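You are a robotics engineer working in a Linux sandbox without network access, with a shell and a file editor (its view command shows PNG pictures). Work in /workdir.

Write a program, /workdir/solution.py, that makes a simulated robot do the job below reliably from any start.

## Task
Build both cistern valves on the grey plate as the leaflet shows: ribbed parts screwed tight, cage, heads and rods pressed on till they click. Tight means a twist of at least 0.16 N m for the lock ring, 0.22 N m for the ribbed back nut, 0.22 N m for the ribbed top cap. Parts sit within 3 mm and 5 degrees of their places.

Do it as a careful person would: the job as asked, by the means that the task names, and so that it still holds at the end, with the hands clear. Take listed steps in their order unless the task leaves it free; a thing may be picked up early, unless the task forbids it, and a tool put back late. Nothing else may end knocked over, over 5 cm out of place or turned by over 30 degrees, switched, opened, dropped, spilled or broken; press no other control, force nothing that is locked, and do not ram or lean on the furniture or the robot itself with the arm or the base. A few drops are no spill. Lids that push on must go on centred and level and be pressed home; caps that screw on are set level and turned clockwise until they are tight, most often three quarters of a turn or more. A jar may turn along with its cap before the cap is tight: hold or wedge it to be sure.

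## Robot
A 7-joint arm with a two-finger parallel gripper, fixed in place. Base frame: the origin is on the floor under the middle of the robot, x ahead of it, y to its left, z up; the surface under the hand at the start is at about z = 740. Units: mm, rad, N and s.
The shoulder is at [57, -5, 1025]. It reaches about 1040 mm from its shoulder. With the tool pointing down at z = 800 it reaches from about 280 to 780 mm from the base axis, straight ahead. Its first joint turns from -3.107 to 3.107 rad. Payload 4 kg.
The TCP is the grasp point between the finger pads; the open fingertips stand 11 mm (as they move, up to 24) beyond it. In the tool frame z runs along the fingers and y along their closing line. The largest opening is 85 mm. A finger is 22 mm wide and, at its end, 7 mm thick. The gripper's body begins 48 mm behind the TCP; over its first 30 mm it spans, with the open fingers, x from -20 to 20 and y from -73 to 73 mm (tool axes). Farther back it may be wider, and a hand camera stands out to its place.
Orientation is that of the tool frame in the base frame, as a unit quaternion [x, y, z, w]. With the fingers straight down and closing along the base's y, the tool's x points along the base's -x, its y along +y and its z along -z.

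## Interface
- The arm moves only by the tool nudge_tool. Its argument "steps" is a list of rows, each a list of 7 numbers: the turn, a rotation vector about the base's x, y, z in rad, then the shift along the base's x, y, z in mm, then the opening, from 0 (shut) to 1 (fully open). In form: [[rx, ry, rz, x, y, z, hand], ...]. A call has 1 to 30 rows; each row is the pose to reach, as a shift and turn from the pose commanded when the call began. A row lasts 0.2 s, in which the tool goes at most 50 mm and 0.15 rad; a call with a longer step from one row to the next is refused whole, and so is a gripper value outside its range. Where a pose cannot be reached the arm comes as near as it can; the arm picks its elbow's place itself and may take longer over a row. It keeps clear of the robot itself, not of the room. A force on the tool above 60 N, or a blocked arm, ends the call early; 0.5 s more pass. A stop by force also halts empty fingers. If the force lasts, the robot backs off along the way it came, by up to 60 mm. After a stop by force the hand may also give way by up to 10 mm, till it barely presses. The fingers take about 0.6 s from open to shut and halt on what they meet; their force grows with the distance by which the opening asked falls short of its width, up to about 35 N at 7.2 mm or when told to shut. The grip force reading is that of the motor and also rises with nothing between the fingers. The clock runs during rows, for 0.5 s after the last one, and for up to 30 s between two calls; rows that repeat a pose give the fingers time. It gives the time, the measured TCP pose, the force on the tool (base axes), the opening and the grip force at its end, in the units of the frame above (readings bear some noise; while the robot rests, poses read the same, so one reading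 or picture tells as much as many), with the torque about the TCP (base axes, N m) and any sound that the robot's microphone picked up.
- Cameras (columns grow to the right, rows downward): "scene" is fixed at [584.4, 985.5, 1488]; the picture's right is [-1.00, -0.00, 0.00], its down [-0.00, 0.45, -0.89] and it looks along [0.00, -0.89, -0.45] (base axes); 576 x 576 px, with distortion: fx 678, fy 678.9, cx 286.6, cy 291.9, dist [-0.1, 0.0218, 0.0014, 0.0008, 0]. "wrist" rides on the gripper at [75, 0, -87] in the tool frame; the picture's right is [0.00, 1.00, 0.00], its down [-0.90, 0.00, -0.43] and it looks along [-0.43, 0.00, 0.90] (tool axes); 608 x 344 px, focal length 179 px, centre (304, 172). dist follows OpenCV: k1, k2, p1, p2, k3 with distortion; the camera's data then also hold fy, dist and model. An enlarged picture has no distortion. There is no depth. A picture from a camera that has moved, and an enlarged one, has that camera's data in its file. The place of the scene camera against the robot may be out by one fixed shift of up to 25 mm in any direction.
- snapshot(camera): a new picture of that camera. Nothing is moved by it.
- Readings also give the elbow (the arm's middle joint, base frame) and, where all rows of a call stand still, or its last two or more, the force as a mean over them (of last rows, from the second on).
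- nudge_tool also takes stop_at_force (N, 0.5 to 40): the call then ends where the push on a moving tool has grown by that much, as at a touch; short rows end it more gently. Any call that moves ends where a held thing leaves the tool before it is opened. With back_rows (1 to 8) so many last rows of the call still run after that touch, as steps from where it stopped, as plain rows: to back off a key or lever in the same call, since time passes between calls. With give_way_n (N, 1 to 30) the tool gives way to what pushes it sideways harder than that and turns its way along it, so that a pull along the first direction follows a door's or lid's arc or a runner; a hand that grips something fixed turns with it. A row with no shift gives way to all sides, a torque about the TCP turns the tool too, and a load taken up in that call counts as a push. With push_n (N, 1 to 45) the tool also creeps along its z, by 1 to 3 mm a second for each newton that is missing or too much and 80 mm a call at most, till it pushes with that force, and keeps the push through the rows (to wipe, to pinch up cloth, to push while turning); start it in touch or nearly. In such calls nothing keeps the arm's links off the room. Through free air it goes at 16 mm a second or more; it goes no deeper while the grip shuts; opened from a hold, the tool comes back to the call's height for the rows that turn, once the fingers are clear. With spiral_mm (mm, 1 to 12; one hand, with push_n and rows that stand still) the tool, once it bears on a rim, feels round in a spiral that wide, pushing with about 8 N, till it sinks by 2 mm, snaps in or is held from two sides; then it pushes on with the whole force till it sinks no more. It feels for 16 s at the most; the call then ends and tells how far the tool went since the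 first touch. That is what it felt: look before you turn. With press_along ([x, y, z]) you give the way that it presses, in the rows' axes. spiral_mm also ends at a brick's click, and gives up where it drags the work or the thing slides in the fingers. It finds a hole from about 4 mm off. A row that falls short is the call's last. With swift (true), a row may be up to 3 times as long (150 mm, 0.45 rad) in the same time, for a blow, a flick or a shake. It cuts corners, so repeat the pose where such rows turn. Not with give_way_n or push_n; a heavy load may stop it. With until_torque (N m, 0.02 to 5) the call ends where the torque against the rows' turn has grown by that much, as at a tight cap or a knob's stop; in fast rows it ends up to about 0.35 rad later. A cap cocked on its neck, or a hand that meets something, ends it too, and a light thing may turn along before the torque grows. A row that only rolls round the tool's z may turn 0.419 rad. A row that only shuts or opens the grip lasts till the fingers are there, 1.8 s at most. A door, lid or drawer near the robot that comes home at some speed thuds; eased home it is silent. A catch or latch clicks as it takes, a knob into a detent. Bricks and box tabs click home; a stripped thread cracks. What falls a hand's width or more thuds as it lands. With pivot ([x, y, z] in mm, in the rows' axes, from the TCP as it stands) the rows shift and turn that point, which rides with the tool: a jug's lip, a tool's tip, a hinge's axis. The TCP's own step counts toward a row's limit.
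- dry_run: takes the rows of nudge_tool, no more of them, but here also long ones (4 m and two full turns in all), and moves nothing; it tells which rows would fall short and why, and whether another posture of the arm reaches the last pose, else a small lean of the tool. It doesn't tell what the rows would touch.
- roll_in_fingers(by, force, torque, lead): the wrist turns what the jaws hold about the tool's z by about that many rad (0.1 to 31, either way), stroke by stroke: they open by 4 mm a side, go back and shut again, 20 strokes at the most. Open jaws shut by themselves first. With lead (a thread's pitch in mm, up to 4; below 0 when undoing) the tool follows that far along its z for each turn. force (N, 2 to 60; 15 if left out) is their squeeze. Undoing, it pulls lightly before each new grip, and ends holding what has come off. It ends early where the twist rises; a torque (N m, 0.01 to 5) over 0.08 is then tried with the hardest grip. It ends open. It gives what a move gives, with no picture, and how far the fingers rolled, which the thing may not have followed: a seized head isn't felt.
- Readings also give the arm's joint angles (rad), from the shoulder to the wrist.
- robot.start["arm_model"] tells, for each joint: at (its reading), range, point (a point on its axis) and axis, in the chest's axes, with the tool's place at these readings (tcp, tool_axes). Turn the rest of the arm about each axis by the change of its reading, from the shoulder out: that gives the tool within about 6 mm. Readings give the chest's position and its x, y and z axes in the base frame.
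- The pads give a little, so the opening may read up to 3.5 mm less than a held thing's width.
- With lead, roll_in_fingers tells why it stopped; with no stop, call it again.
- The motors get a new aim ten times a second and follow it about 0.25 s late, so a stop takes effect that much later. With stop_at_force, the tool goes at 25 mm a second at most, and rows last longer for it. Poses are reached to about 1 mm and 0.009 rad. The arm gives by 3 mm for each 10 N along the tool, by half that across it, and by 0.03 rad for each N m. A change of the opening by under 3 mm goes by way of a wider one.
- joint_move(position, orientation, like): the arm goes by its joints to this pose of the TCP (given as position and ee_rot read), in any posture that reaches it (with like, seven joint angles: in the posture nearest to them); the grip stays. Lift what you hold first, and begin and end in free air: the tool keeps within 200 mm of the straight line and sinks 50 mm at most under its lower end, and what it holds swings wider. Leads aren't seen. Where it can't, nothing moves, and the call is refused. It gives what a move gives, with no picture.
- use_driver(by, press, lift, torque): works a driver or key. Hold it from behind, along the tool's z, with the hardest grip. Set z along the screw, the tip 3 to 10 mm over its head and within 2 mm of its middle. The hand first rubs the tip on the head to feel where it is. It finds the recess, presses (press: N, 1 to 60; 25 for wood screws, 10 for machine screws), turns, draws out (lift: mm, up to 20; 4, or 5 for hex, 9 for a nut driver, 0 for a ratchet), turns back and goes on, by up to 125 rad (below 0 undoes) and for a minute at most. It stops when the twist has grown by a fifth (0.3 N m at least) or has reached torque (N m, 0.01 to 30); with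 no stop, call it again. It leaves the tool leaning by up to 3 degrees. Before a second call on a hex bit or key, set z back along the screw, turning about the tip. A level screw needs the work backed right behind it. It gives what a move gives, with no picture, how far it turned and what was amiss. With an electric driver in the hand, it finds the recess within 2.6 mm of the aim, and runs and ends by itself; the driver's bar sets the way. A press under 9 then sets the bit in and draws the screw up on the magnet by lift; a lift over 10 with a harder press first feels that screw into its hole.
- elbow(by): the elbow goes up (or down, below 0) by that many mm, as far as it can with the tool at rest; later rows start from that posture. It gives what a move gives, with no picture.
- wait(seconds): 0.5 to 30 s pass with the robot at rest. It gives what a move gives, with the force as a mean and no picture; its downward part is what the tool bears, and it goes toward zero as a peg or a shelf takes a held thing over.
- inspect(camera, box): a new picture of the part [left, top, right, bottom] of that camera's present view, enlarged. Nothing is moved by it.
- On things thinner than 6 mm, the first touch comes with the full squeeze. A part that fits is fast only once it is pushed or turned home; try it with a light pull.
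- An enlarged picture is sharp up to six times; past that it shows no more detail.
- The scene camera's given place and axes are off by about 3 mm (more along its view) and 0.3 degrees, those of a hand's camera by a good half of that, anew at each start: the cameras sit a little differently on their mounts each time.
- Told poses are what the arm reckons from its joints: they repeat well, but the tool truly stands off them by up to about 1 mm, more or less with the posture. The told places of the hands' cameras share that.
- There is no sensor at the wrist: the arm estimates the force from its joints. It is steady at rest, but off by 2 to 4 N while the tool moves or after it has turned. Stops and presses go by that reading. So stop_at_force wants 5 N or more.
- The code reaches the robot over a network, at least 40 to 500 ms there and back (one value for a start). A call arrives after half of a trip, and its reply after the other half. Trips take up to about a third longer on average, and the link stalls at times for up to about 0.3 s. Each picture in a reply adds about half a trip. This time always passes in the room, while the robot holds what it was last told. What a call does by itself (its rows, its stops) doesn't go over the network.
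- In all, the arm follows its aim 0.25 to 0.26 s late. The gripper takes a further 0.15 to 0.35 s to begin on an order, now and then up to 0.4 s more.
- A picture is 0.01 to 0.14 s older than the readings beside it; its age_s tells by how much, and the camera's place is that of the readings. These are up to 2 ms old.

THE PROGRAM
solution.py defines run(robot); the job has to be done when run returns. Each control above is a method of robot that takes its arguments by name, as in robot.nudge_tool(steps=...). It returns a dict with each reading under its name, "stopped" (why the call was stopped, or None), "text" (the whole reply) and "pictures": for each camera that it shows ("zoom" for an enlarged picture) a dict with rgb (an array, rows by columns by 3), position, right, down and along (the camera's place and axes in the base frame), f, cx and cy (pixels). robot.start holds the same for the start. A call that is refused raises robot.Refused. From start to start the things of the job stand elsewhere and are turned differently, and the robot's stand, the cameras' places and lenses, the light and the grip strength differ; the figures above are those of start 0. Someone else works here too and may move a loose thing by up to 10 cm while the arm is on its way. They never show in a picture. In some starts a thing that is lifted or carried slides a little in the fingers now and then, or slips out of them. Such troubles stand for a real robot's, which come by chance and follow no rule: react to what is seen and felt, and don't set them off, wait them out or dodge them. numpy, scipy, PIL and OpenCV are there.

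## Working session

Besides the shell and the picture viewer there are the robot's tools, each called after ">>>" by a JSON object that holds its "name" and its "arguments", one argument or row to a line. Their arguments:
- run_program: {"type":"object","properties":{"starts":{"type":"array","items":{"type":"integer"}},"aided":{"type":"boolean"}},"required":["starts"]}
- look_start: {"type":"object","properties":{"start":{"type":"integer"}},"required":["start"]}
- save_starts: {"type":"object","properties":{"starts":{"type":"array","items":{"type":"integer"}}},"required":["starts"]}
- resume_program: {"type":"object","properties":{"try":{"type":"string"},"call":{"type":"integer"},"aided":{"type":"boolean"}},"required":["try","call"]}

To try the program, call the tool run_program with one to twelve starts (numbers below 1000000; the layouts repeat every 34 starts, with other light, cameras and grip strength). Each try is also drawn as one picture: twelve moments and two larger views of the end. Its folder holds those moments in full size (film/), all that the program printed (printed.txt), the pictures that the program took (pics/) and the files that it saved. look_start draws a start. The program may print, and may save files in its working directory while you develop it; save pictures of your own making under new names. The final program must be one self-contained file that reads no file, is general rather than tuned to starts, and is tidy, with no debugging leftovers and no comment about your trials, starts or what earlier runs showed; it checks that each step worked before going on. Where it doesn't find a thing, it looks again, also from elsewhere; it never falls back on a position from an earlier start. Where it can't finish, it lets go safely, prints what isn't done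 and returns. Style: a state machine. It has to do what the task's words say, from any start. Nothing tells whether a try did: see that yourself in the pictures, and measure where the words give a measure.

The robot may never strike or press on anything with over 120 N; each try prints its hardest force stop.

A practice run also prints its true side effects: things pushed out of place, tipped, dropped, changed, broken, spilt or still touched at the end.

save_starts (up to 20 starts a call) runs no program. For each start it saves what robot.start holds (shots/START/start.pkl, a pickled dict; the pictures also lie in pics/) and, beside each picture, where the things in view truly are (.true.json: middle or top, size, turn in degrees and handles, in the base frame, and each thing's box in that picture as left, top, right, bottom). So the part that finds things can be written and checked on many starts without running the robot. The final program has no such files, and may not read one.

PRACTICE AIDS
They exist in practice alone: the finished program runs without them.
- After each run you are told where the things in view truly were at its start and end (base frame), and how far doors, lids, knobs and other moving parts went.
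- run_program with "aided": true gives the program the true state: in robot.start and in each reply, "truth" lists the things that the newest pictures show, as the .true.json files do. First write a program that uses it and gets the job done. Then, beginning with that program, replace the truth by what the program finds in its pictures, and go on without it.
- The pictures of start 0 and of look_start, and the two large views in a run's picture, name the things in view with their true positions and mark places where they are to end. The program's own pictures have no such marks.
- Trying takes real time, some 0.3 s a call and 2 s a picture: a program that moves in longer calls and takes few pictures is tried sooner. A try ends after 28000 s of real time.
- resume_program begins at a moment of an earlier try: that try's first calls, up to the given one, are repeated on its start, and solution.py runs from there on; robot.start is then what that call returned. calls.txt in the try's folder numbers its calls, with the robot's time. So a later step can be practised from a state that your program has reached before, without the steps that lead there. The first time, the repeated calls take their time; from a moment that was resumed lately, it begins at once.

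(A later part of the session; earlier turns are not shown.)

```bash
cd /workdir && cp -r src src_038 && cat src/3_arm.py && sed -n 1,200p src/1_model.py
```

```text
# ---------------------------------------------------------------- the arm

UPPER_ARM, FOREARM, HAND_LENGTH = 420.8, 314.3, 309.5


class Trouble(Exception):
    """The job can't go on."""


class Hindered(Trouble):
    """The arm could not get to a pose."""


def posture(pose):
    """The joint angles that reach the pose with the elbow up."""
    wrist = pose.p - HAND_LENGTH * pose.R[:, 2] - SHOULDER
    bend = np.arccos(np.clip((wrist @ wrist - UPPER_ARM ** 2 - FOREARM ** 2) / (2 * UPPER_ARM * FOREARM), -1, 1))
    lean = (np.arctan2(np.hypot(*wrist[:2]), wrist[2])
            - np.arctan2(FOREARM * np.sin(bend), UPPER_ARM + FOREARM * np.cos(bend)))
    m = tool_axes(azimuth_of(wrist), np.pi - lean - bend).T @ pose.R
    return np.array([azimuth_of(wrist), lean, 0.0, bend, -np.arctan2(-m[1, 2], -m[0, 2]),
                     np.arccos(np.clip(m[2, 2], -1, 1)), -np.arctan2(-m[2, 1], m[2, 0])])


def tool_at(joints):
    pose = Pose(SHOULDER)
    signs = (1, 1, -1, 1, -1, 1, -1)
    lengths = (0, UPPER_ARM, 0, FOREARM, 0, HAND_LENGTH, 0)
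    for i, (angle, sign, length) in enumerate(zip(joints, signs, lengths)):
        R = pose.R @ turn(sign * angle * (ACROSS if i % 2 else UP))
        pose = Pose(pose.p + length * R[:, 2], R)
    return Pose(pose.p, pose.R @ turn(np.pi * UP))


def strain(pose):
    """0 for a pose that is easy to reach, rising toward the joints' ends; inf beyond them."""
    q = posture(pose)
    room = np.array([q[3] - 0.25, 2.45 - q[3], 2.3 - abs(q[4]), q[5] - 0.1, 1.97 - q[5], 2.9 - abs(q[6])])
    return np.inf if room.min() < 0 else float((np.maximum(1 - room / 0.4, 0) ** 2).sum())


def between(a, b, share):
    return Pose(a.p + share * (b.p - a.p), turn(share * turn_vector(b.R @ a.R.T)) @ a.R)


def line(a, b, step, swing=0.13):
    """The poses on the way from a to b, at most that many mm and rad apart."""
    rows = int(max(np.linalg.norm(b.p - a.p) / step, np.linalg.norm(turn_vector(b.R @ a.R.T)) / swing)) + 1
    return [between(a, b, (i + 1) / rows) for i in range(rows)]


def within_reach(pose):
    """The pose, moved toward the robot or away from it as far as is needed to reach it."""
    for _ in range(120):
        azimuth, _, _, bend = posture(pose)[:4]
        if 0.25 < bend < 2.46:
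            break
        pose = pose.shifted(np.copysign(2, bend - 1) * heading(azimuth))
    return pose


def way_down(pose):
    """The way to drive the arm so that it pushes straight down, since it spreads under load."""
    lean, out = posture(pose)[1], heading(bearing(pose.p))
    shoulder = SHOULDER - pose.p
    levers = np.array([shoulder, shoulder + UPPER_ARM * (np.sin(lean) * out + np.cos(lean) * UP)])
    level, upright = levers @ out, levers @ UP
    return unit(out * (level @ upright) / (level @ level) - UP)


class Arm:
    """The robot's calls, in terms of poses. Keeps the commanded pose as its aim."""

    def __init__(self, robot):
        self.robot = robot
        self.mount = np.zeros(6)
        self.clicks = 0
        self.table = table_colour(robot.snapshot(camera="wrist")["pictures"]["wrist"]["rgb"])
        self.wait(0.5)
        self.aim, self.order = self.pose, min(self.opening, FULL_OPENING)

    def listen(self, reply):
        """Counts the joints that have snapped home and not popped open again."""
        sounds = str(reply.get("heard"))
        self.clicks += sounds.count("snap") - sounds.count("pop")
        return reply

    def read(self, reply):
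        self.listen(reply)
        self.stopped = reply["stopped"] or ""
        self.pose = Pose(np.array(reply["position"], float), Rotation.from_quat(reply["ee_rot"]).as_matrix())
        self.joints = np.array(reply["joint angles"], float)
        self.opening = reply["grip_width"]
        self.twist = reply["ft_torque"][2]

    def wait(self, seconds):
        self.read(self.robot.wait(seconds=seconds))

    def mean_twist(self):
        readings = [self.twist]
        for _ in range(3):
            self.wait(0.5)
            readings.append(self.twist)
        return float(np.mean(readings))

    def jump(self, pose, splits=2):
        """Goes by the joints, which also puts the elbow back up. Too wide a swing is made in stages."""
        try:
            self.read(self.robot.joint_move(position=pose.p.tolist(), like=posture(pose).tolist(),
                                            orientation=Rotation.from_matrix(pose.R).as_quat().tolist()))
        except self.robot.Refused as refusal:
            if not splits:
                raise Hindered("the arm finds no way") from refusal
            halfway = tool_at((posture(self.aim) + posture(pose)) / 2)
            return self.jump(halfway, splits - 1) and self.jump(pose, splits - 1)
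        self.aim = self.pose if self.stopped else pose
        return not self.stopped

    def follow(self, poses, **options):
        """One row for each pose. False if the arm was stopped on the way."""
        for first in range(0, len(poses), 30):
            batch = poses[first:first + 30]
            rows = [[*turn_vector(pose.R @ self.aim.R.T).tolist(), *(pose.p - self.aim.p).tolist(),
                     float(self.order / FULL_OPENING)] for pose in batch]
            self.read(self.robot.nudge_tool(steps=rows, **options))
            if "row's line" in self.stopped:
                way = [pose for a, b in zip([self.aim] + batch, batch) for pose in line(a, b, 0.3)]
                self.aim = min(way, key=lambda pose: np.linalg.norm(pose.p - self.pose.p))
            else:
                self.aim = self.pose if self.stopped else batch[-1]
            if self.stopped:
                return False
        return True

    def move(self, pose, step=25.0, **options):
        """Goes straight to the pose, by that many mm a row."""
        return self.follow(line(self.aim, pose, step) + [pose], **options)

    def rise(self, by, step=15.0, **options):
        return self.move(self.aim.shifted(by * UP), step, **options)

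    def swing(self, angle, about, step, drop=0.0, **options):
        """Turns about the upright through that point, by that many rad a row, and sinks by the drop."""
        shares = np.linspace(0, 1, int(abs(angle) / step) + 2)[1:]
        poses = [self.aim.turned(share * angle * UP, about).shifted(-share * drop * UP) for share in shares]
        return self.follow(poses + poses[-1:], **options)

    def grip(self, opening, rows=1):
        """Sets the opening, over more than one row to do it gently."""
        openings = np.linspace(self.order, min(opening, FULL_OPENING), rows + 1)[1:]
        self.order = float(openings[-1])
        self.read(self.robot.nudge_tool(steps=[[0.0] * 6 + [float(o / FULL_OPENING)] for o in openings]))
        if self.stopped:
            self.aim = self.pose

    def push(self, poses, force, way):
        """Follows the poses while it keeps up a push. The aim leaves out the creep that this takes."""
        return self.follow(poses, push_n=force, press_along=way.tolist())

    def ease(self, poses, way):
        """Lets a push die away along the poses, and puts the aim right."""
        self.push(poses, 1, way)
        self.aim = self.aim.shifted((self.pose.p - self.aim.p) @ way * way)

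    def picture(self, box):
        reply = self.listen(self.robot.inspect(camera="wrist", box=[int(v) for v in box]))
        return View(reply["pictures"]["zoom"], self.pose, self.opening, self.table, self.mount)

    def look_at(self, points, margin):
        """An enlarged picture that takes in the points and a margin round them."""
        v = (self.pose @ CAMERA).inverse().apply(points.reshape(-1, 3))
        depth = np.maximum(v[:, 2:], 20)
        low, high = ((v[:, :2] - margin) / depth).min(0), ((v[:, :2] + margin) / depth).max(0)
        half = PICTURE / 2 * np.clip((FOCAL * (high - low) / PICTURE).max(), 1 / 5, 1)
        centre = np.clip(PICTURE / 2 + FOCAL * (low + high) / 2, half, PICTURE - half)
        return self.picture([*(centre - half), *(centre + half)])


"""Builds the flush valve and the fill valve of a cistern set on their plate.

All places come from the wrist camera. Lengths are in mm, angles in rad.
"""
from collections import Counter
from contextlib import suppress
from dataclasses import dataclass, field, replace
from enum import Enum, auto
from functools import cached_property, lru_cache
from itertools import product

import cv2
import numpy as np
from scipy import ndimage
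from scipy.spatial.transform import Rotation

TABLE = 740.0
SHOULDER = np.array([60.0, 0.0, 1025.0])
REACH = 930.0
UP = np.array([0.0, 0.0, 1.0])
ACROSS = np.array([0.0, 1.0, 0.0])


# ---------------------------------------------------------------- geometry

def unit(v):
    return v / (np.linalg.norm(v, axis=-1, keepdims=True) + 1e-12)


def turn(vector):
    return Rotation.from_rotvec(vector).as_matrix()


def turn_vector(matrix):
    return Rotation.from_matrix(matrix).as_rotvec()


def wrap(angle):
    return (angle + np.pi) % (2 * np.pi) - np.pi


def heading(azimuth):
    return np.array([np.cos(azimuth), np.sin(azimuth), 0.0])


def attitude(azimuth, lean):
    """The axes of something that leans that way."""
    return turn(azimuth * UP) @ turn(lean * ACROSS)


def azimuth_of(v):
    return np.arctan2(v[1], v[0])


def bearing(point):
    return azimuth_of(point - SHOULDER)


def apart(a, b):
    """Distance as seen from above."""
    return np.hypot(a[0] - b[0], a[1] - b[1])


def at_height(point, height):
    """The point straight above or below, that high over the table."""
    return np.array([point[0], point[1], TABLE + height])


def cheapest(offers, surcharge):
    """The (cost, item) offer that costs least with its surcharge, which is reckoned only as needed."""
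    least, best = np.inf, None
    for cost, item in sorted(offers, key=lambda offer: offer[0]):
        if cost >= least:
            break
        if (total := cost + surcharge(item)) < least:
            least, best = total, item
    return least, best


@dataclass
class Pose:
    p: np.ndarray
    R: np.ndarray = field(default_factory=lambda: np.eye(3))

    def __matmul__(self, other):
        return Pose(self.apply(other.p), self.R @ other.R)

    def apply(self, points):
        return points @ self.R.T + self.p

    def inverse(self):
        return Pose(-self.p @ self.R, self.R.T)

    def shifted(self, by):
        return Pose(self.p + by, self.R)

    def turned(self, vector, about):
        R = turn(vector)
        return Pose(about + R @ (self.p - about), R @ self.R)

    @property
    def lean(self):
        return np.arccos(np.clip(self.R[2, 2], -1, 1))


def bevelled(corners):
    """The anticlockwise outline with its square outer corners cut off, as on the moulded parts."""
    outline, corners = [], np.array(corners, float)
    for before, corner, after in zip(np.roll(corners, 1, 0), corners, np.roll(corners, -1, 0)):
        sides = np.array([before, after]) - corner
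        cut = min(1.0, 0.3 * np.linalg.norm(sides, axis=1).min())
        square = corner[0] > 0 and np.linalg.det(unit(sides)) < -0.9
        outline.extend(corner + cut * unit(sides) if square else [corner])
    return np.array(outline)


class Shape:
    """Turned solids, each a closed outline of (radius, height) corners."""
    CELL = 0.1

    def __init__(self, *outlines, offsets=(0, 0, 0)):
        self.solids = []
        outlines = [bevelled(corners) for corners in outlines]
        for offset, outline in zip(offsets, outlines):
            cols, rows = (outline.max(0) / self.CELL).astype(int)
            cut = np.zeros((rows + 12, cols + 6), np.uint8)
            cv2.fillPoly(cut, [np.round(outline / self.CELL + [0, 5]).astype(np.int32)], 1)
            cut = cv2.erode(cut, np.ones((5, 5), np.uint8)) > 0
            self.solids.append((np.array([offset, 0.0, 0.0]), outline, cut))
        self.corners = np.vstack(outlines)
        self.radius, self.height = self.corners.max(0)
        self.middle = UP * self.height / 2
        self.extent = np.hypot(self.radius, self.height / 2)

    def hides(self, points, eye):
        """Which of the points the shape hides from the eye, all in its own frame."""
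        ways = unit(eye - points)
        near = np.linalg.norm(np.cross(self.middle - points, ways), axis=1) < self.extent
        points, ways = points[near], ways[near]
        first = np.maximum(((self.middle - points) * ways).sum(1, keepdims=True) - self.extent, 0)
        steps = first + np.r_[0.3:4:0.4, 4:2 * self.extent:1.5]
        rays = points[:, None] + ways[:, None] * steps[..., None]
        hidden = np.zeros(len(near), bool)
        for offset, _, cut in self.solids:
            r = np.hypot(rays[..., 0] - offset[0], rays[..., 1]) / self.CELL + 0.5
            z = np.clip(rays[..., 2] / self.CELL + 5.5, 0, cut.shape[0] - 1)
            hidden[near] |= cut[z.astype(int), np.minimum(r, cut.shape[1] - 1).astype(int)].any(1)
        return hidden

    def edges(self, eye, gap):
        """Points and tangents of the rims and flanks that show from the eye."""
        points, tangents = [], []
        for offset, outline, _ in self.solids:
            far, facing = apart(eye, offset), azimuth_of(eye - offset)
            for (r, z), (r_next, z_next) in zip(outline, np.roll(outline, -1, 0)):
                if r == 0:
                    continue
                a = facing + np.linspace(0, 2 * np.pi, 2 * int(np.pi * r / gap + 4), endpoint=False)
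                points.append(offset + np.c_[r * np.cos(a), r * np.sin(a), z + 0 * a])
                tangents.append(np.c_[-np.sin(a), np.cos(a), 0 * a])
                if r_next == r and z_next > z + 2 and far > 1.2 * r:
                    line = np.arange(z + gap / 2, z_next, gap)[:, None] * UP
                    for side in (-1, 1):
                        points.append(offset + line + r * heading(facing + side * np.arccos(r / far)))
                        tangents.append(0 * line + UP)
        points, tangents = np.vstack(points), np.vstack(tangents)
        shown = ~self.hides(points, eye)
        return points[shown], tangents[shown]

    @cached_property
    def facets(self):
        a = np.linspace(0, 2 * np.pi, 17)
        facets = []
        for offset, outline, _ in self.solids:
            r, z = outline[:, :1], outline[:, 1:]
            rims = offset + np.stack([r * np.cos(a), r * np.sin(a), z + 0 * a], -1)
            above = np.roll(rims, -1, 0)
            corners = [rims[:, :-1], rims[:, 1:], above[:, 1:], above[:, :-1]]
            facets.append(np.stack(corners, 2).reshape(-1, 4, 3))
        return np.vstack(facets)

    @property
    def points(self):
        return self.facets[:, 0]

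    @cached_property
    def falls(self):
        """For each degree of lean, the lean at which the shape comes to rest on a table."""
        mass = [(cut * np.arange(cut.shape[1])).sum(1) for _, _, cut in self.solids]
        centre = sum(m @ np.arange(-5, len(m) - 5) for m in mass) / sum(m.sum() for m in mass) * self.CELL
        leans = np.radians(np.arange(181))
        heights = ((self.corners - [0, centre]) @ [np.sin(leans), -np.cos(leans)]).max(0)
        ends = np.arange(181)
        for _ in leans:
            near = np.clip(ends + [[0], [-1], [1]], 0, 180)
            ends = np.choose(heights[near].argmin(0), near)
        return leans[ends]


# ---------------------------------------------------------------- the valve set
```

>>> {"name": "run_program", "arguments": {
  "starts": [74,83,84,85,109,104,120]
}}

```text
start 74: the program ran to its end; ended at 1713 s after 697 calls; force stops 0; side effects: none; picture: runs/038_start74/film.png
truly, at the start (base frame, mm): flush seal middle [739.0, -167.0, 747.0], turned -125.0 degrees; overflow pipe middle [672.0, -351.0, 807.0], turned 99.0 degrees; weight ring middle [431.0, -180.0, 746.0], turned -45.0 degrees; yellow float middle [462.0, -250.0, 758.0], turned -168.0 degrees; rubber washer middle [289.0, -399.0, 744.0], turned 148.0 degrees; blue float middle [199.0, -672.0, 764.0], turned 131.0 degrees; inlet filter middle [142.0, -433.0, 758.0], turned -177.0 degrees; diaphragm plug middle [350.0, -304.0, 751.0], turned 51.0 degrees; valve cage middle [562.0, -178.0, 796.0], turned -151.0 degrees; lock ring middle [759.0, 29.0, 749.0], turned 72.0 degrees; rod head middle [599.0, 28.0, 758.0], turned 44.0 degrees; green push rod middle [292.0, -257.0, 768.0], turned 76.0 degrees; orange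 push rod middle [325.0, -447.0, 768.0], turned -92.0 degrees; ribbed back nut middle [563.0, -434.0, 748.0], turned -166.0 degrees; inlet head middle [384.0, -460.0, 764.0], turned 157.0 degrees; ribbed top cap middle [300.0, -570.0, 748.0], turned -35.0 degrees
truly, at the end (base frame, mm): overflow pipe middle [565.0, -283.0, 843.0], turned 96.0 degrees; weight ring middle [564.0, -283.0, 786.0], turned -57.0 degrees; yellow float middle [565.0, -283.0, 810.0], turned 43.0 degrees; rubber washer middle [491.0, -357.0, 764.0], turned 172.0 degrees; blue float middle [491.0, -357.0, 809.0], turned 172.0 degrees; diaphragm plug middle [491.0, -357.0, 906.0], turned -124.0 degrees; valve cage middle [566.0, -283.0, 820.0], turned -115.0 degrees; lock ring middle [566.0, -283.0, 870.0], turned 86.0 degrees; rod head middle [565.0, -283.0, 915.0], turned -135.0 degrees; green push rod middle [575.0, -273.0, 949.0], turned 93.0 degrees; orange push rod middle [555.0, -293.0, 949.0], turned 13.0 degrees; ribbed back nut middle [491.0, -357.0, 777.0], turned 177.0 degrees; inlet head middle [491.0, -357.0, 882.0], turned -6.0 degrees; ribbed top cap middle [491.0, -357.0, 900.0], turned 145.0 degrees
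Both valves are built.

start 83: the program ran to its end; ended at 2016 s after 730 calls; force stops 0; side effects: none; picture: runs/038_start83/film.png
truly, at the start (base frame, mm): flush seal middle [463.0, -71.0, 747.0], turned -26.0 degrees; overflow pipe middle [564.0, -19.0, 807.0], turned -43.0 degrees; weight ring middle [709.0, -25.0, 746.0], turned -138.0 degrees; yellow float middle [768.0, -124.0, 758.0], turned -91.0 degrees; rubber washer middle [305.0, -551.0, 744.0], turned -142.0 degrees; blue float middle [687.0, -332.0, 764.0], turned 77.0 degrees; inlet filter middle [298.0, -288.0, 758.0], turned -16.0 degrees; diaphragm plug middle [309.0, -468.0, 751.0], turned -136.0 degrees; valve cage middle [735.0, -262.0, 796.0], turned 48.0 degrees; lock ring middle [912.0, 154.0, 749.0], turned -41.0 degrees; rod head middle [722.0, 90.0, 758.0], turned 61.0 degrees; green push rod middle [335.0, -216.0, 768.0], turned -70.0 degrees; orange push rod middle [157.0, -394.0, 768.0], turned 9.0 degrees; ribbed back nut middle [424.0, -301.0, 748.0], turned -72.0 degrees; inlet head middle [575.0, -389.0, 764.0], turned -34.0 degrees; ribbed top cap middle [373.0, -179.0, 748.0], turned -129.0 degrees
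truly, at the end (base frame, mm): overflow pipe middle [601.0, -177.0, 843.0], turned -60.0 degrees; weight ring middle [601.0, -177.0, 786.0], turned -161.0 degrees; yellow float middle [600.0, -177.0, 810.0], turned -98.0 degrees; rubber washer middle [527.0, -251.0, 764.0], turned -95.0 degrees; blue float middle [527.0, -251.0, 809.0], turned 6.0 degrees; diaphragm plug middle [526.0, -251.0, 906.0], turned -9.0 degrees; valve cage middle [601.0, -177.0, 820.0], turned 102.0 degrees; lock ring middle [601.0, -177.0, 870.0], turned -43.0 degrees; rod head middle [601.0, -177.0, 915.0], turned -135.0 degrees; green push rod middle [611.0, -167.0, 949.0], turned -46.0 degrees; orange push rod middle [591.0, -187.0, 949.0], turned 129.0 degrees; ribbed back nut middle [527.0, -251.0, 777.0], turned -95.0 degrees; inlet head middle [527.0, -251.0, 882.0], turned 74.0 degrees; ribbed top cap middle [526.0, -251.0, 900.0], turned -95.0 degrees
Both valves are built.

start 84: the program ran to its end; ended at 1699 s after 709 calls; force stops 0; side effects: none; picture: runs/038_start84/film.png
truly, at the start (base frame, mm): flush seal middle [710.0, -291.0, 747.0], turned -106.0 degrees; overflow pipe middle [751.0, -48.0, 807.0], turned -153.0 degrees; weight ring middle [878.0, -67.0, 746.0], turned 115.0 degrees; yellow float middle [692.0, 66.0, 758.0], turned -147.0 degrees; rubber washer middle [318.0, -220.0, 744.0], turned 58.0 degrees; blue float middle [446.0, -121.0, 764.0], turned 50.0 degrees; inlet filter middle [583.0, -320.0, 758.0], turned 152.0 degrees; diaphragm plug middle [559.0, -456.0, 751.0], turned 87.0 degrees; valve cage middle [784.0, -204.0, 796.0], turned 40.0 degrees; lock ring middle [662.0, -150.0, 749.0], turned -11.0 degrees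; rod head middle [506.0, -68.0, 758.0], turned -89.0 degrees; green push rod middle [525.0, -142.0, 768.0], turned 88.0 degrees; orange push rod middle [361.0, -355.0, 768.0], turned -91.0 degrees; ribbed back nut middle [254.0, -413.0, 748.0], turned -81.0 degrees; inlet head middle [177.0, -479.0, 764.0], turned 143.0 degrees; ribbed top cap middle [247.0, -617.0, 748.0], turned 29.0 degrees
truly, at the end (base frame, mm): overflow pipe middle [565.0, -212.0, 843.0], turned -178.0 degrees; yellow float middle [565.0, -212.0, 810.0], turned 175.0 degrees; blue float middle [492.0, -287.0, 809.0], turned 36.0 degrees; diaphragm plug middle [491.0, -287.0, 906.0], turned -54.0 degrees; valve cage middle [566.0, -212.0, 820.0], turned -172.0 degrees; lock ring middle [566.0, -212.0, 870.0], turned 137.0 degrees; rod head middle [565.0, -212.0, 915.0], turned -135.0 degrees; green push rod middle [575.0, -202.0, 949.0], turned 81.0 degrees; orange push rod middle [555.0, -222.0, 949.0], turned 6.0 degrees; ribbed back nut middle [491.0, -286.0, 777.0], turned -81.0 degrees; inlet head middle [491.0, -287.0, 882.0], turned -170.0 degrees; ribbed top cap middle [491.0, -287.0, 900.0], turned 49.0 degrees
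Both valves are built.

start 85: the program ran to its end; ended at 1658 s after 660 calls; force stops 0; side effects: none; picture: runs/038_start85/film.png
truly, at the start (base frame, mm): flush seal middle [928.0, -111.0, 747.0], turned 113.0 degrees; overflow pipe middle [685.0, -286.0, 807.0], turned 180.0 degrees; weight ring middle [804.0, -150.0, 746.0], turned 114.0 degrees; yellow float middle [550.0, -110.0, 758.0], turned -169.0 degrees; rubber washer middle [344.0, -303.0, 744.0], turned 102.0 degrees; blue float middle [433.0, -325.0, 764.0], turned -127.0 degrees; inlet filter middle [478.0, -429.0, 758.0], turned 3.0 degrees; diaphragm plug middle [224.0, -444.0, 751.0], turned 165.0 degrees; valve cage middle [738.0, -61.0, 796.0], turned 168.0 degrees; lock ring middle [854.0, 4.0, 749.0], turned 142.0 degrees; rod head middle [615.0, -34.0, 758.0], turned -115.0 degrees; green push rod middle [511.0, -177.0, 768.0], turned 73.0 degrees; orange push rod middle [397.0, -397.0, 768.0], turned 75.0 degrees; ribbed back nut middle [232.0, -333.0, 748.0], turned 118.0 degrees; inlet head middle [350.0, -646.0, 764.0], turned -117.0 degrees; ribbed top cap middle [310.0, -524.0, 748.0], turned -109.0 degrees
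truly, at the end (base frame, mm): overflow pipe middle [636.0, -213.0, 843.0], turned 171.0 degrees; weight ring middle [636.0, -212.0, 786.0], turned 97.0 degrees; yellow float middle [635.0, -213.0, 810.0], turned 175.0 degrees; rubber washer middle [562.0, -286.0, 764.0], turned 114.0 degrees; blue float middle [562.0, -287.0, 809.0], turned -102.0 degrees; diaphragm plug middle [562.0, -286.0, 906.0], turned -160.0 degrees; valve cage middle [636.0, -212.0, 820.0], turned -113.0 degrees; lock ring middle [636.0, -212.0, 870.0], turned -145.0 degrees; rod head middle [636.0, -213.0, 915.0], turned -135.0 degrees; green push rod middle [646.0, -203.0, 949.0], turned 90.0 degrees; orange push rod middle [626.0, -222.0, 949.0], turned 172.0 degrees; ribbed back nut middle [562.0, -286.0, 777.0], turned 131.0 degrees; inlet head middle [562.0, -286.0, 882.0], turned -71.0 degrees; ribbed top cap middle [562.0, -287.0, 900.0], turned -105.0 degrees
Both valves are built.

start 109: the program ran to its end; ended at 1864 s after 686 calls; force stops 0; side effects: none; picture: runs/038_start109/film.png
truly, at the start (base frame, mm): flush seal middle [453.0, -213.0, 747.0], turned 63.0 degrees; overflow pipe middle [717.0, -192.0, 807.0], turned 79.0 degrees; weight ring middle [504.0, -119.0, 746.0], turned -10.0 degrees; yellow float middle [893.0, -82.0, 758.0], turned 77.0 degrees; rubber washer middle [371.0, -199.0, 744.0], turned -138.0 degrees; blue float middle [678.0, -378.0, 764.0], turned -169.0 degrees; inlet filter middle [515.0, -565.0, 758.0], turned -24.0 degrees; diaphragm plug middle [453.0, -397.0, 751.0], turned 78.0 degrees; valve cage middle [609.0, -39.0, 796.0], turned -58.0 degrees; lock ring middle [707.0, 40.0, 749.0], turned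 18.0 degrees; rod head middle [824.0, -38.0, 758.0], turned -136.0 degrees; green push rod middle [765.0, -234.0, 768.0], turned 65.0 degrees; orange push rod middle [363.0, -283.0, 768.0], turned -66.0 degrees; ribbed back nut middle [224.0, -534.0, 748.0], turned 34.0 degrees; inlet head middle [503.0, -442.0, 764.0], turned -91.0 degrees; ribbed top cap middle [335.0, -453.0, 748.0], turned 43.0 degrees
truly, at the end (base frame, mm): overflow pipe middle [600.0, -248.0, 843.0], turned 60.0 degrees; weight ring middle [600.0, -248.0, 786.0], turned -30.0 degrees; yellow float middle [600.0, -248.0, 810.0], turned 70.0 degrees; rubber washer middle [527.0, -322.0, 764.0], turned -138.0 degrees; blue float middle [527.0, -322.0, 809.0], turned 177.0 degrees; diaphragm plug middle [527.0, -322.0, 906.0], turned -58.0 degrees; valve cage middle [601.0, -247.0, 820.0], turned 10.0 degrees; lock ring middle [601.0, -247.0, 870.0], turned 79.0 degrees; rod head middle [600.0, -248.0, 915.0], turned -135.0 degrees; green push rod middle [610.0, -238.0, 949.0], turned 58.0 degrees; orange push rod middle [591.0, -257.0, 949.0], turned 23.0 degrees; ribbed back nut middle [527.0, -322.0, 777.0], turned 58.0 degrees; inlet head middle [527.0, -322.0, 882.0], turned 170.0 degrees; ribbed top cap middle [527.0, -322.0, 900.0], turned -65.0 degrees
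Both valves are built.

start 104: the program ran to its end; ended at 1917 s after 749 calls; force stops 0; side effects: none; picture: runs/038_start104/film.png
truly, at the start (base frame, mm): flush seal middle [518.0, -39.0, 747.0], turned -108.0 degrees; overflow pipe middle [604.0, 51.0, 807.0], turned 98.0 degrees; weight ring middle [699.0, -22.0, 746.0], turned 88.0 degrees; yellow float middle [608.0, -103.0, 758.0], turned 144.0 degrees; rubber washer middle [196.0, -433.0, 744.0], turned -161.0 degrees; blue float middle [362.0, -300.0, 764.0], turned 33.0 degrees; inlet filter middle [659.0, -374.0, 758.0], turned 3.0 degrees; diaphragm plug middle [326.0, -227.0, 751.0], turned -163.0 degrees; valve cage middle [819.0, -92.0, 796.0], turned 146.0 degrees; lock ring middle [479.0, -124.0, 749.0], turned -92.0 degrees; rod head middle [726.0, -274.0, 758.0], turned -109.0 degrees; green push rod middle [384.0, -403.0, 768.0], turned -165.0 degrees; orange push rod middle [648.0, -278.0, 768.0], turned 159.0 degrees; ribbed back nut middle [471.0, -400.0, 748.0], turned -54.0 degrees; inlet head middle [574.0, -361.0, 764.0], turned 169.0 degrees; ribbed top cap middle [278.0, -392.0, 748.0], turned -83.0 degrees
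truly, at the end (base frame, mm): overflow pipe middle [565.0, -213.0, 843.0], turned 53.0 degrees; yellow float middle [565.0, -213.0, 810.0], turned 112.0 degrees; blue float middle [491.0, -286.0, 809.0], turned 42.0 degrees; diaphragm plug middle [492.0, -287.0, 906.0], turned -13.0 degrees; valve cage middle [566.0, -212.0, 820.0], turned -100.0 degrees; lock ring middle [566.0, -212.0, 870.0], turned 38.0 degrees; rod head middle [565.0, -213.0, 915.0], turned -135.0 degrees; green push rod middle [575.0, -203.0, 949.0], turned -132.0 degrees; orange push rod middle [556.0, -223.0, 949.0], turned -128.0 degrees; ribbed back nut middle [491.0, -286.0, 777.0], turned -118.0 degrees; inlet head middle [491.0, -287.0, 882.0], turned -44.0 degrees; ribbed top cap middle [491.0, -287.0, 900.0], turned 60.0 degrees
Both valves are built.

start 120: the program ran to its end; ended at 1848 s after 743 calls; force stops 0; side effects: none; picture: runs/038_start120/film.png
truly, at the start (base frame, mm): flush seal middle [353.0, 248.0, 747.0], turned -105.0 degrees; overflow pipe middle [271.0, 470.0, 807.0], turned -138.0 degrees; weight ring middle [279.0, 563.0, 746.0], turned 57.0 degrees; yellow float middle [183.0, 513.0, 758.0], turned 7.0 degrees; rubber washer middle [387.0, 441.0, 744.0], turned -144.0 degrees; blue float middle [532.0, 152.0, 764.0], turned 111.0 degrees; inlet filter middle [597.0, 373.0, 758.0], turned 171.0 degrees; diaphragm plug middle [660.0, 25.0, 751.0], turned -16.0 degrees; valve cage middle [575.0, 506.0, 796.0], turned -126.0 degrees; lock ring middle [470.0, 597.0, 749.0], turned 159.0 degrees; rod head middle [180.0, 640.0, 758.0], turned -130.0 degrees; green push rod middle [735.0, 70.0, 768.0], turned -30.0 degrees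; orange push rod middle [402.0, 309.0, 768.0], turned 128.0 degrees; ribbed back nut middle [473.0, 104.0, 748.0], turned 156.0 degrees; inlet head middle [640.0, 94.0, 764.0], turned 46.0 degrees; ribbed top cap middle [821.0, 272.0, 748.0], turned -36.0 degrees
truly, at the end (base frame, mm): overflow pipe middle [460.0, 389.0, 843.0], turned -163.0 degrees; weight ring middle [459.0, 389.0, 786.0], turned 36.0 degrees; yellow float middle [459.0, 388.0, 810.0], turned -30.0 degrees; rubber washer middle [534.0, 314.0, 764.0], turned -45.0 degrees; blue float middle [535.0, 315.0, 809.0], turned 130.0 degrees; diaphragm plug middle [534.0, 314.0, 906.0], turned -170.0 degrees; valve cage middle [460.0, 389.0, 820.0], turned -150.0 degrees; lock ring middle [460.0, 389.0, 870.0], turned 56.0 degrees; rod head middle [460.0, 389.0, 915.0], turned -46.0 degrees; green push rod middle [450.0, 399.0, 949.0], turned 13.0 degrees; orange push rod middle [469.0, 379.0, 949.0], turned 155.0 degrees; ribbed back nut middle [534.0, 315.0, 777.0], turned 162.0 degrees; inlet head middle [534.0, 314.0, 882.0], turned -113.0 degrees; ribbed top cap middle [534.0, 314.0, 900.0], turned 123.0 degrees
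Both valves are built.
```

View /workdir/runs/038_start83/film.png

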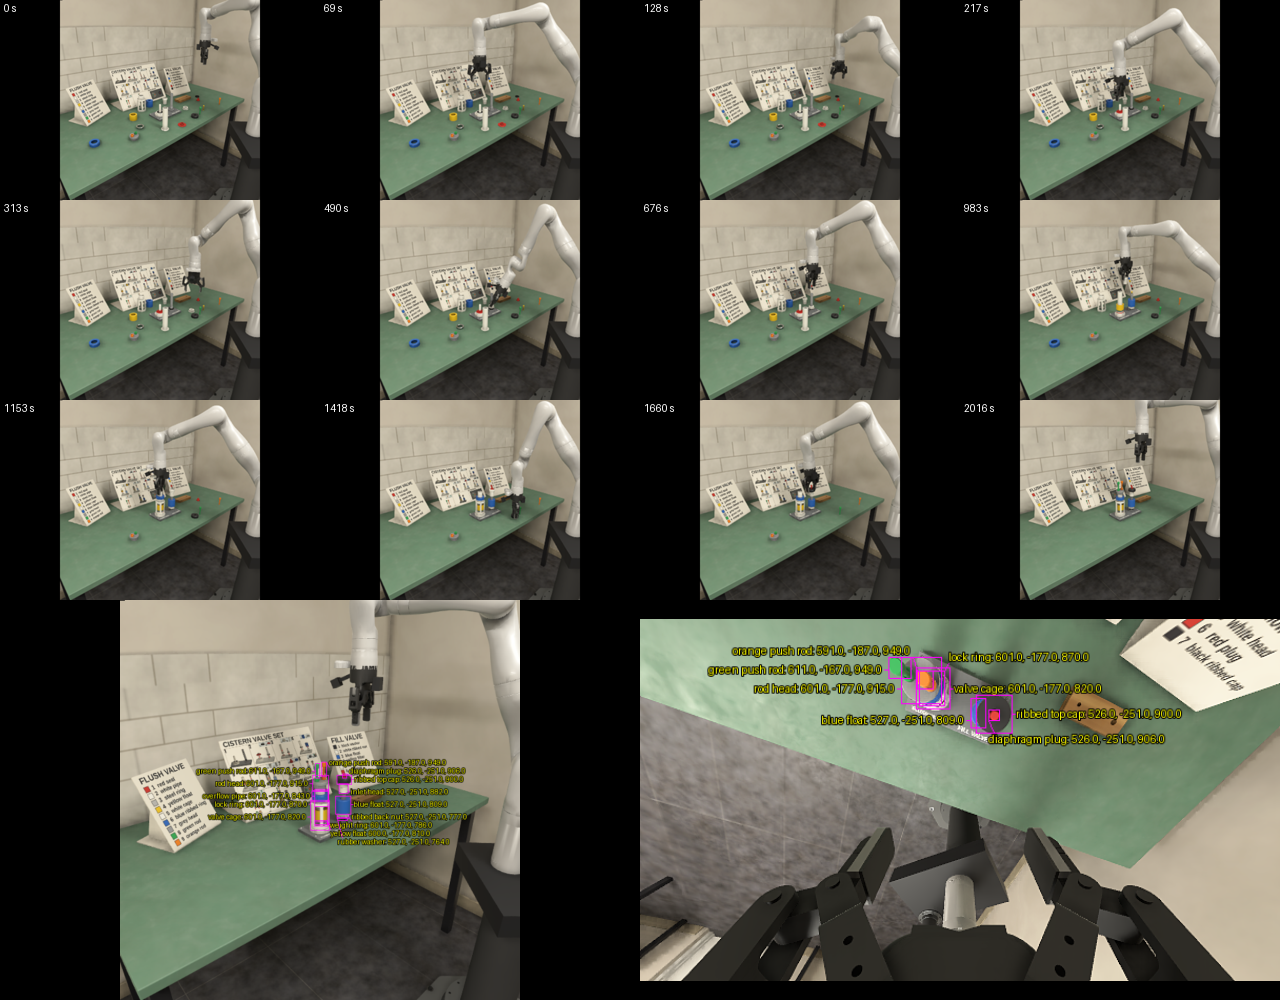

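```bash
cd /workdir && ls runs/038_start83 && head -30 runs/038_start83/calls.txt && cat tmp/cap.py tmp/ring.py && df -h /workdir | tail -1
```

```text
calls.txt
film
film.png
pics
printed.txt
solution.py
1 0.2 s snapshot
2 1.9 s wait
3 3.1 s nudge_tool
4 10.1 s joint_move
5 10.6 s inspect
6 13.2 s joint_move
7 13.6 s inspect
8 16.0 s joint_move
9 16.5 s inspect
10 18.9 s joint_move
11 19.3 s inspect
12 21.3 s joint_move
13 21.7 s inspect
14 24.1 s joint_move
15 24.5 s inspect
16 26.9 s joint_move
17 27.3 s inspect
18 29.6 s joint_move
19 30.0 s inspect
20 32.5 s joint_move
21 33.0 s inspect
22 35.5 s joint_move
23 36.0 s inspect
24 38.0 s joint_move
25 38.5 s inspect
26 40.8 s joint_move
27 41.2 s inspect
28 62.7 s joint_move
29 63.1 s inspect
30 68.8 s joint_move
import glob,re,sys
for pat in sys.argv[1:]:
  for f in sorted(glob.glob(f'/workdir/runs/{pat}*/log.txt')):
    out=[]
    for l in open(f):
        m=re.match(r'\d+ (rubbed|wedged|eased) ribbed top cap REL (\S+) base (\S+)',l)
        if m and m[1]!='eased': out.append('%s%.0f'%(m[1][0].upper() if m[1]=='wedged' else '',float(m[2])))
        m=re.match(r'\d+ twist (\S+)',l)
        if m: out.append('(%s)'%m[1])
    if out: print(f.split('/')[3],' '.join(out[2:]))
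import glob,re,sys
for pat in sys.argv[1:]:
  for f in sorted(glob.glob(f'/workdir/runs/{pat}*/log.txt')):
    out=[]
    for l in open(f):
        m=re.match(r'\d+ (rubbed) lock ring REL (\S+) base (\S+)',l)
        if m: out.append('%.0f[%.0f]'%(float(m[2]),float(m[3])))
        m=re.match(r'\d+ rub 33 .* twist (\S+)',l)
        if m: out.append('(%s)'%m[1])
    if out: print(f.split('/')[3],' '.join(out[-7:]))
/dev/vda        252G  7.7G   74G  10% /
```

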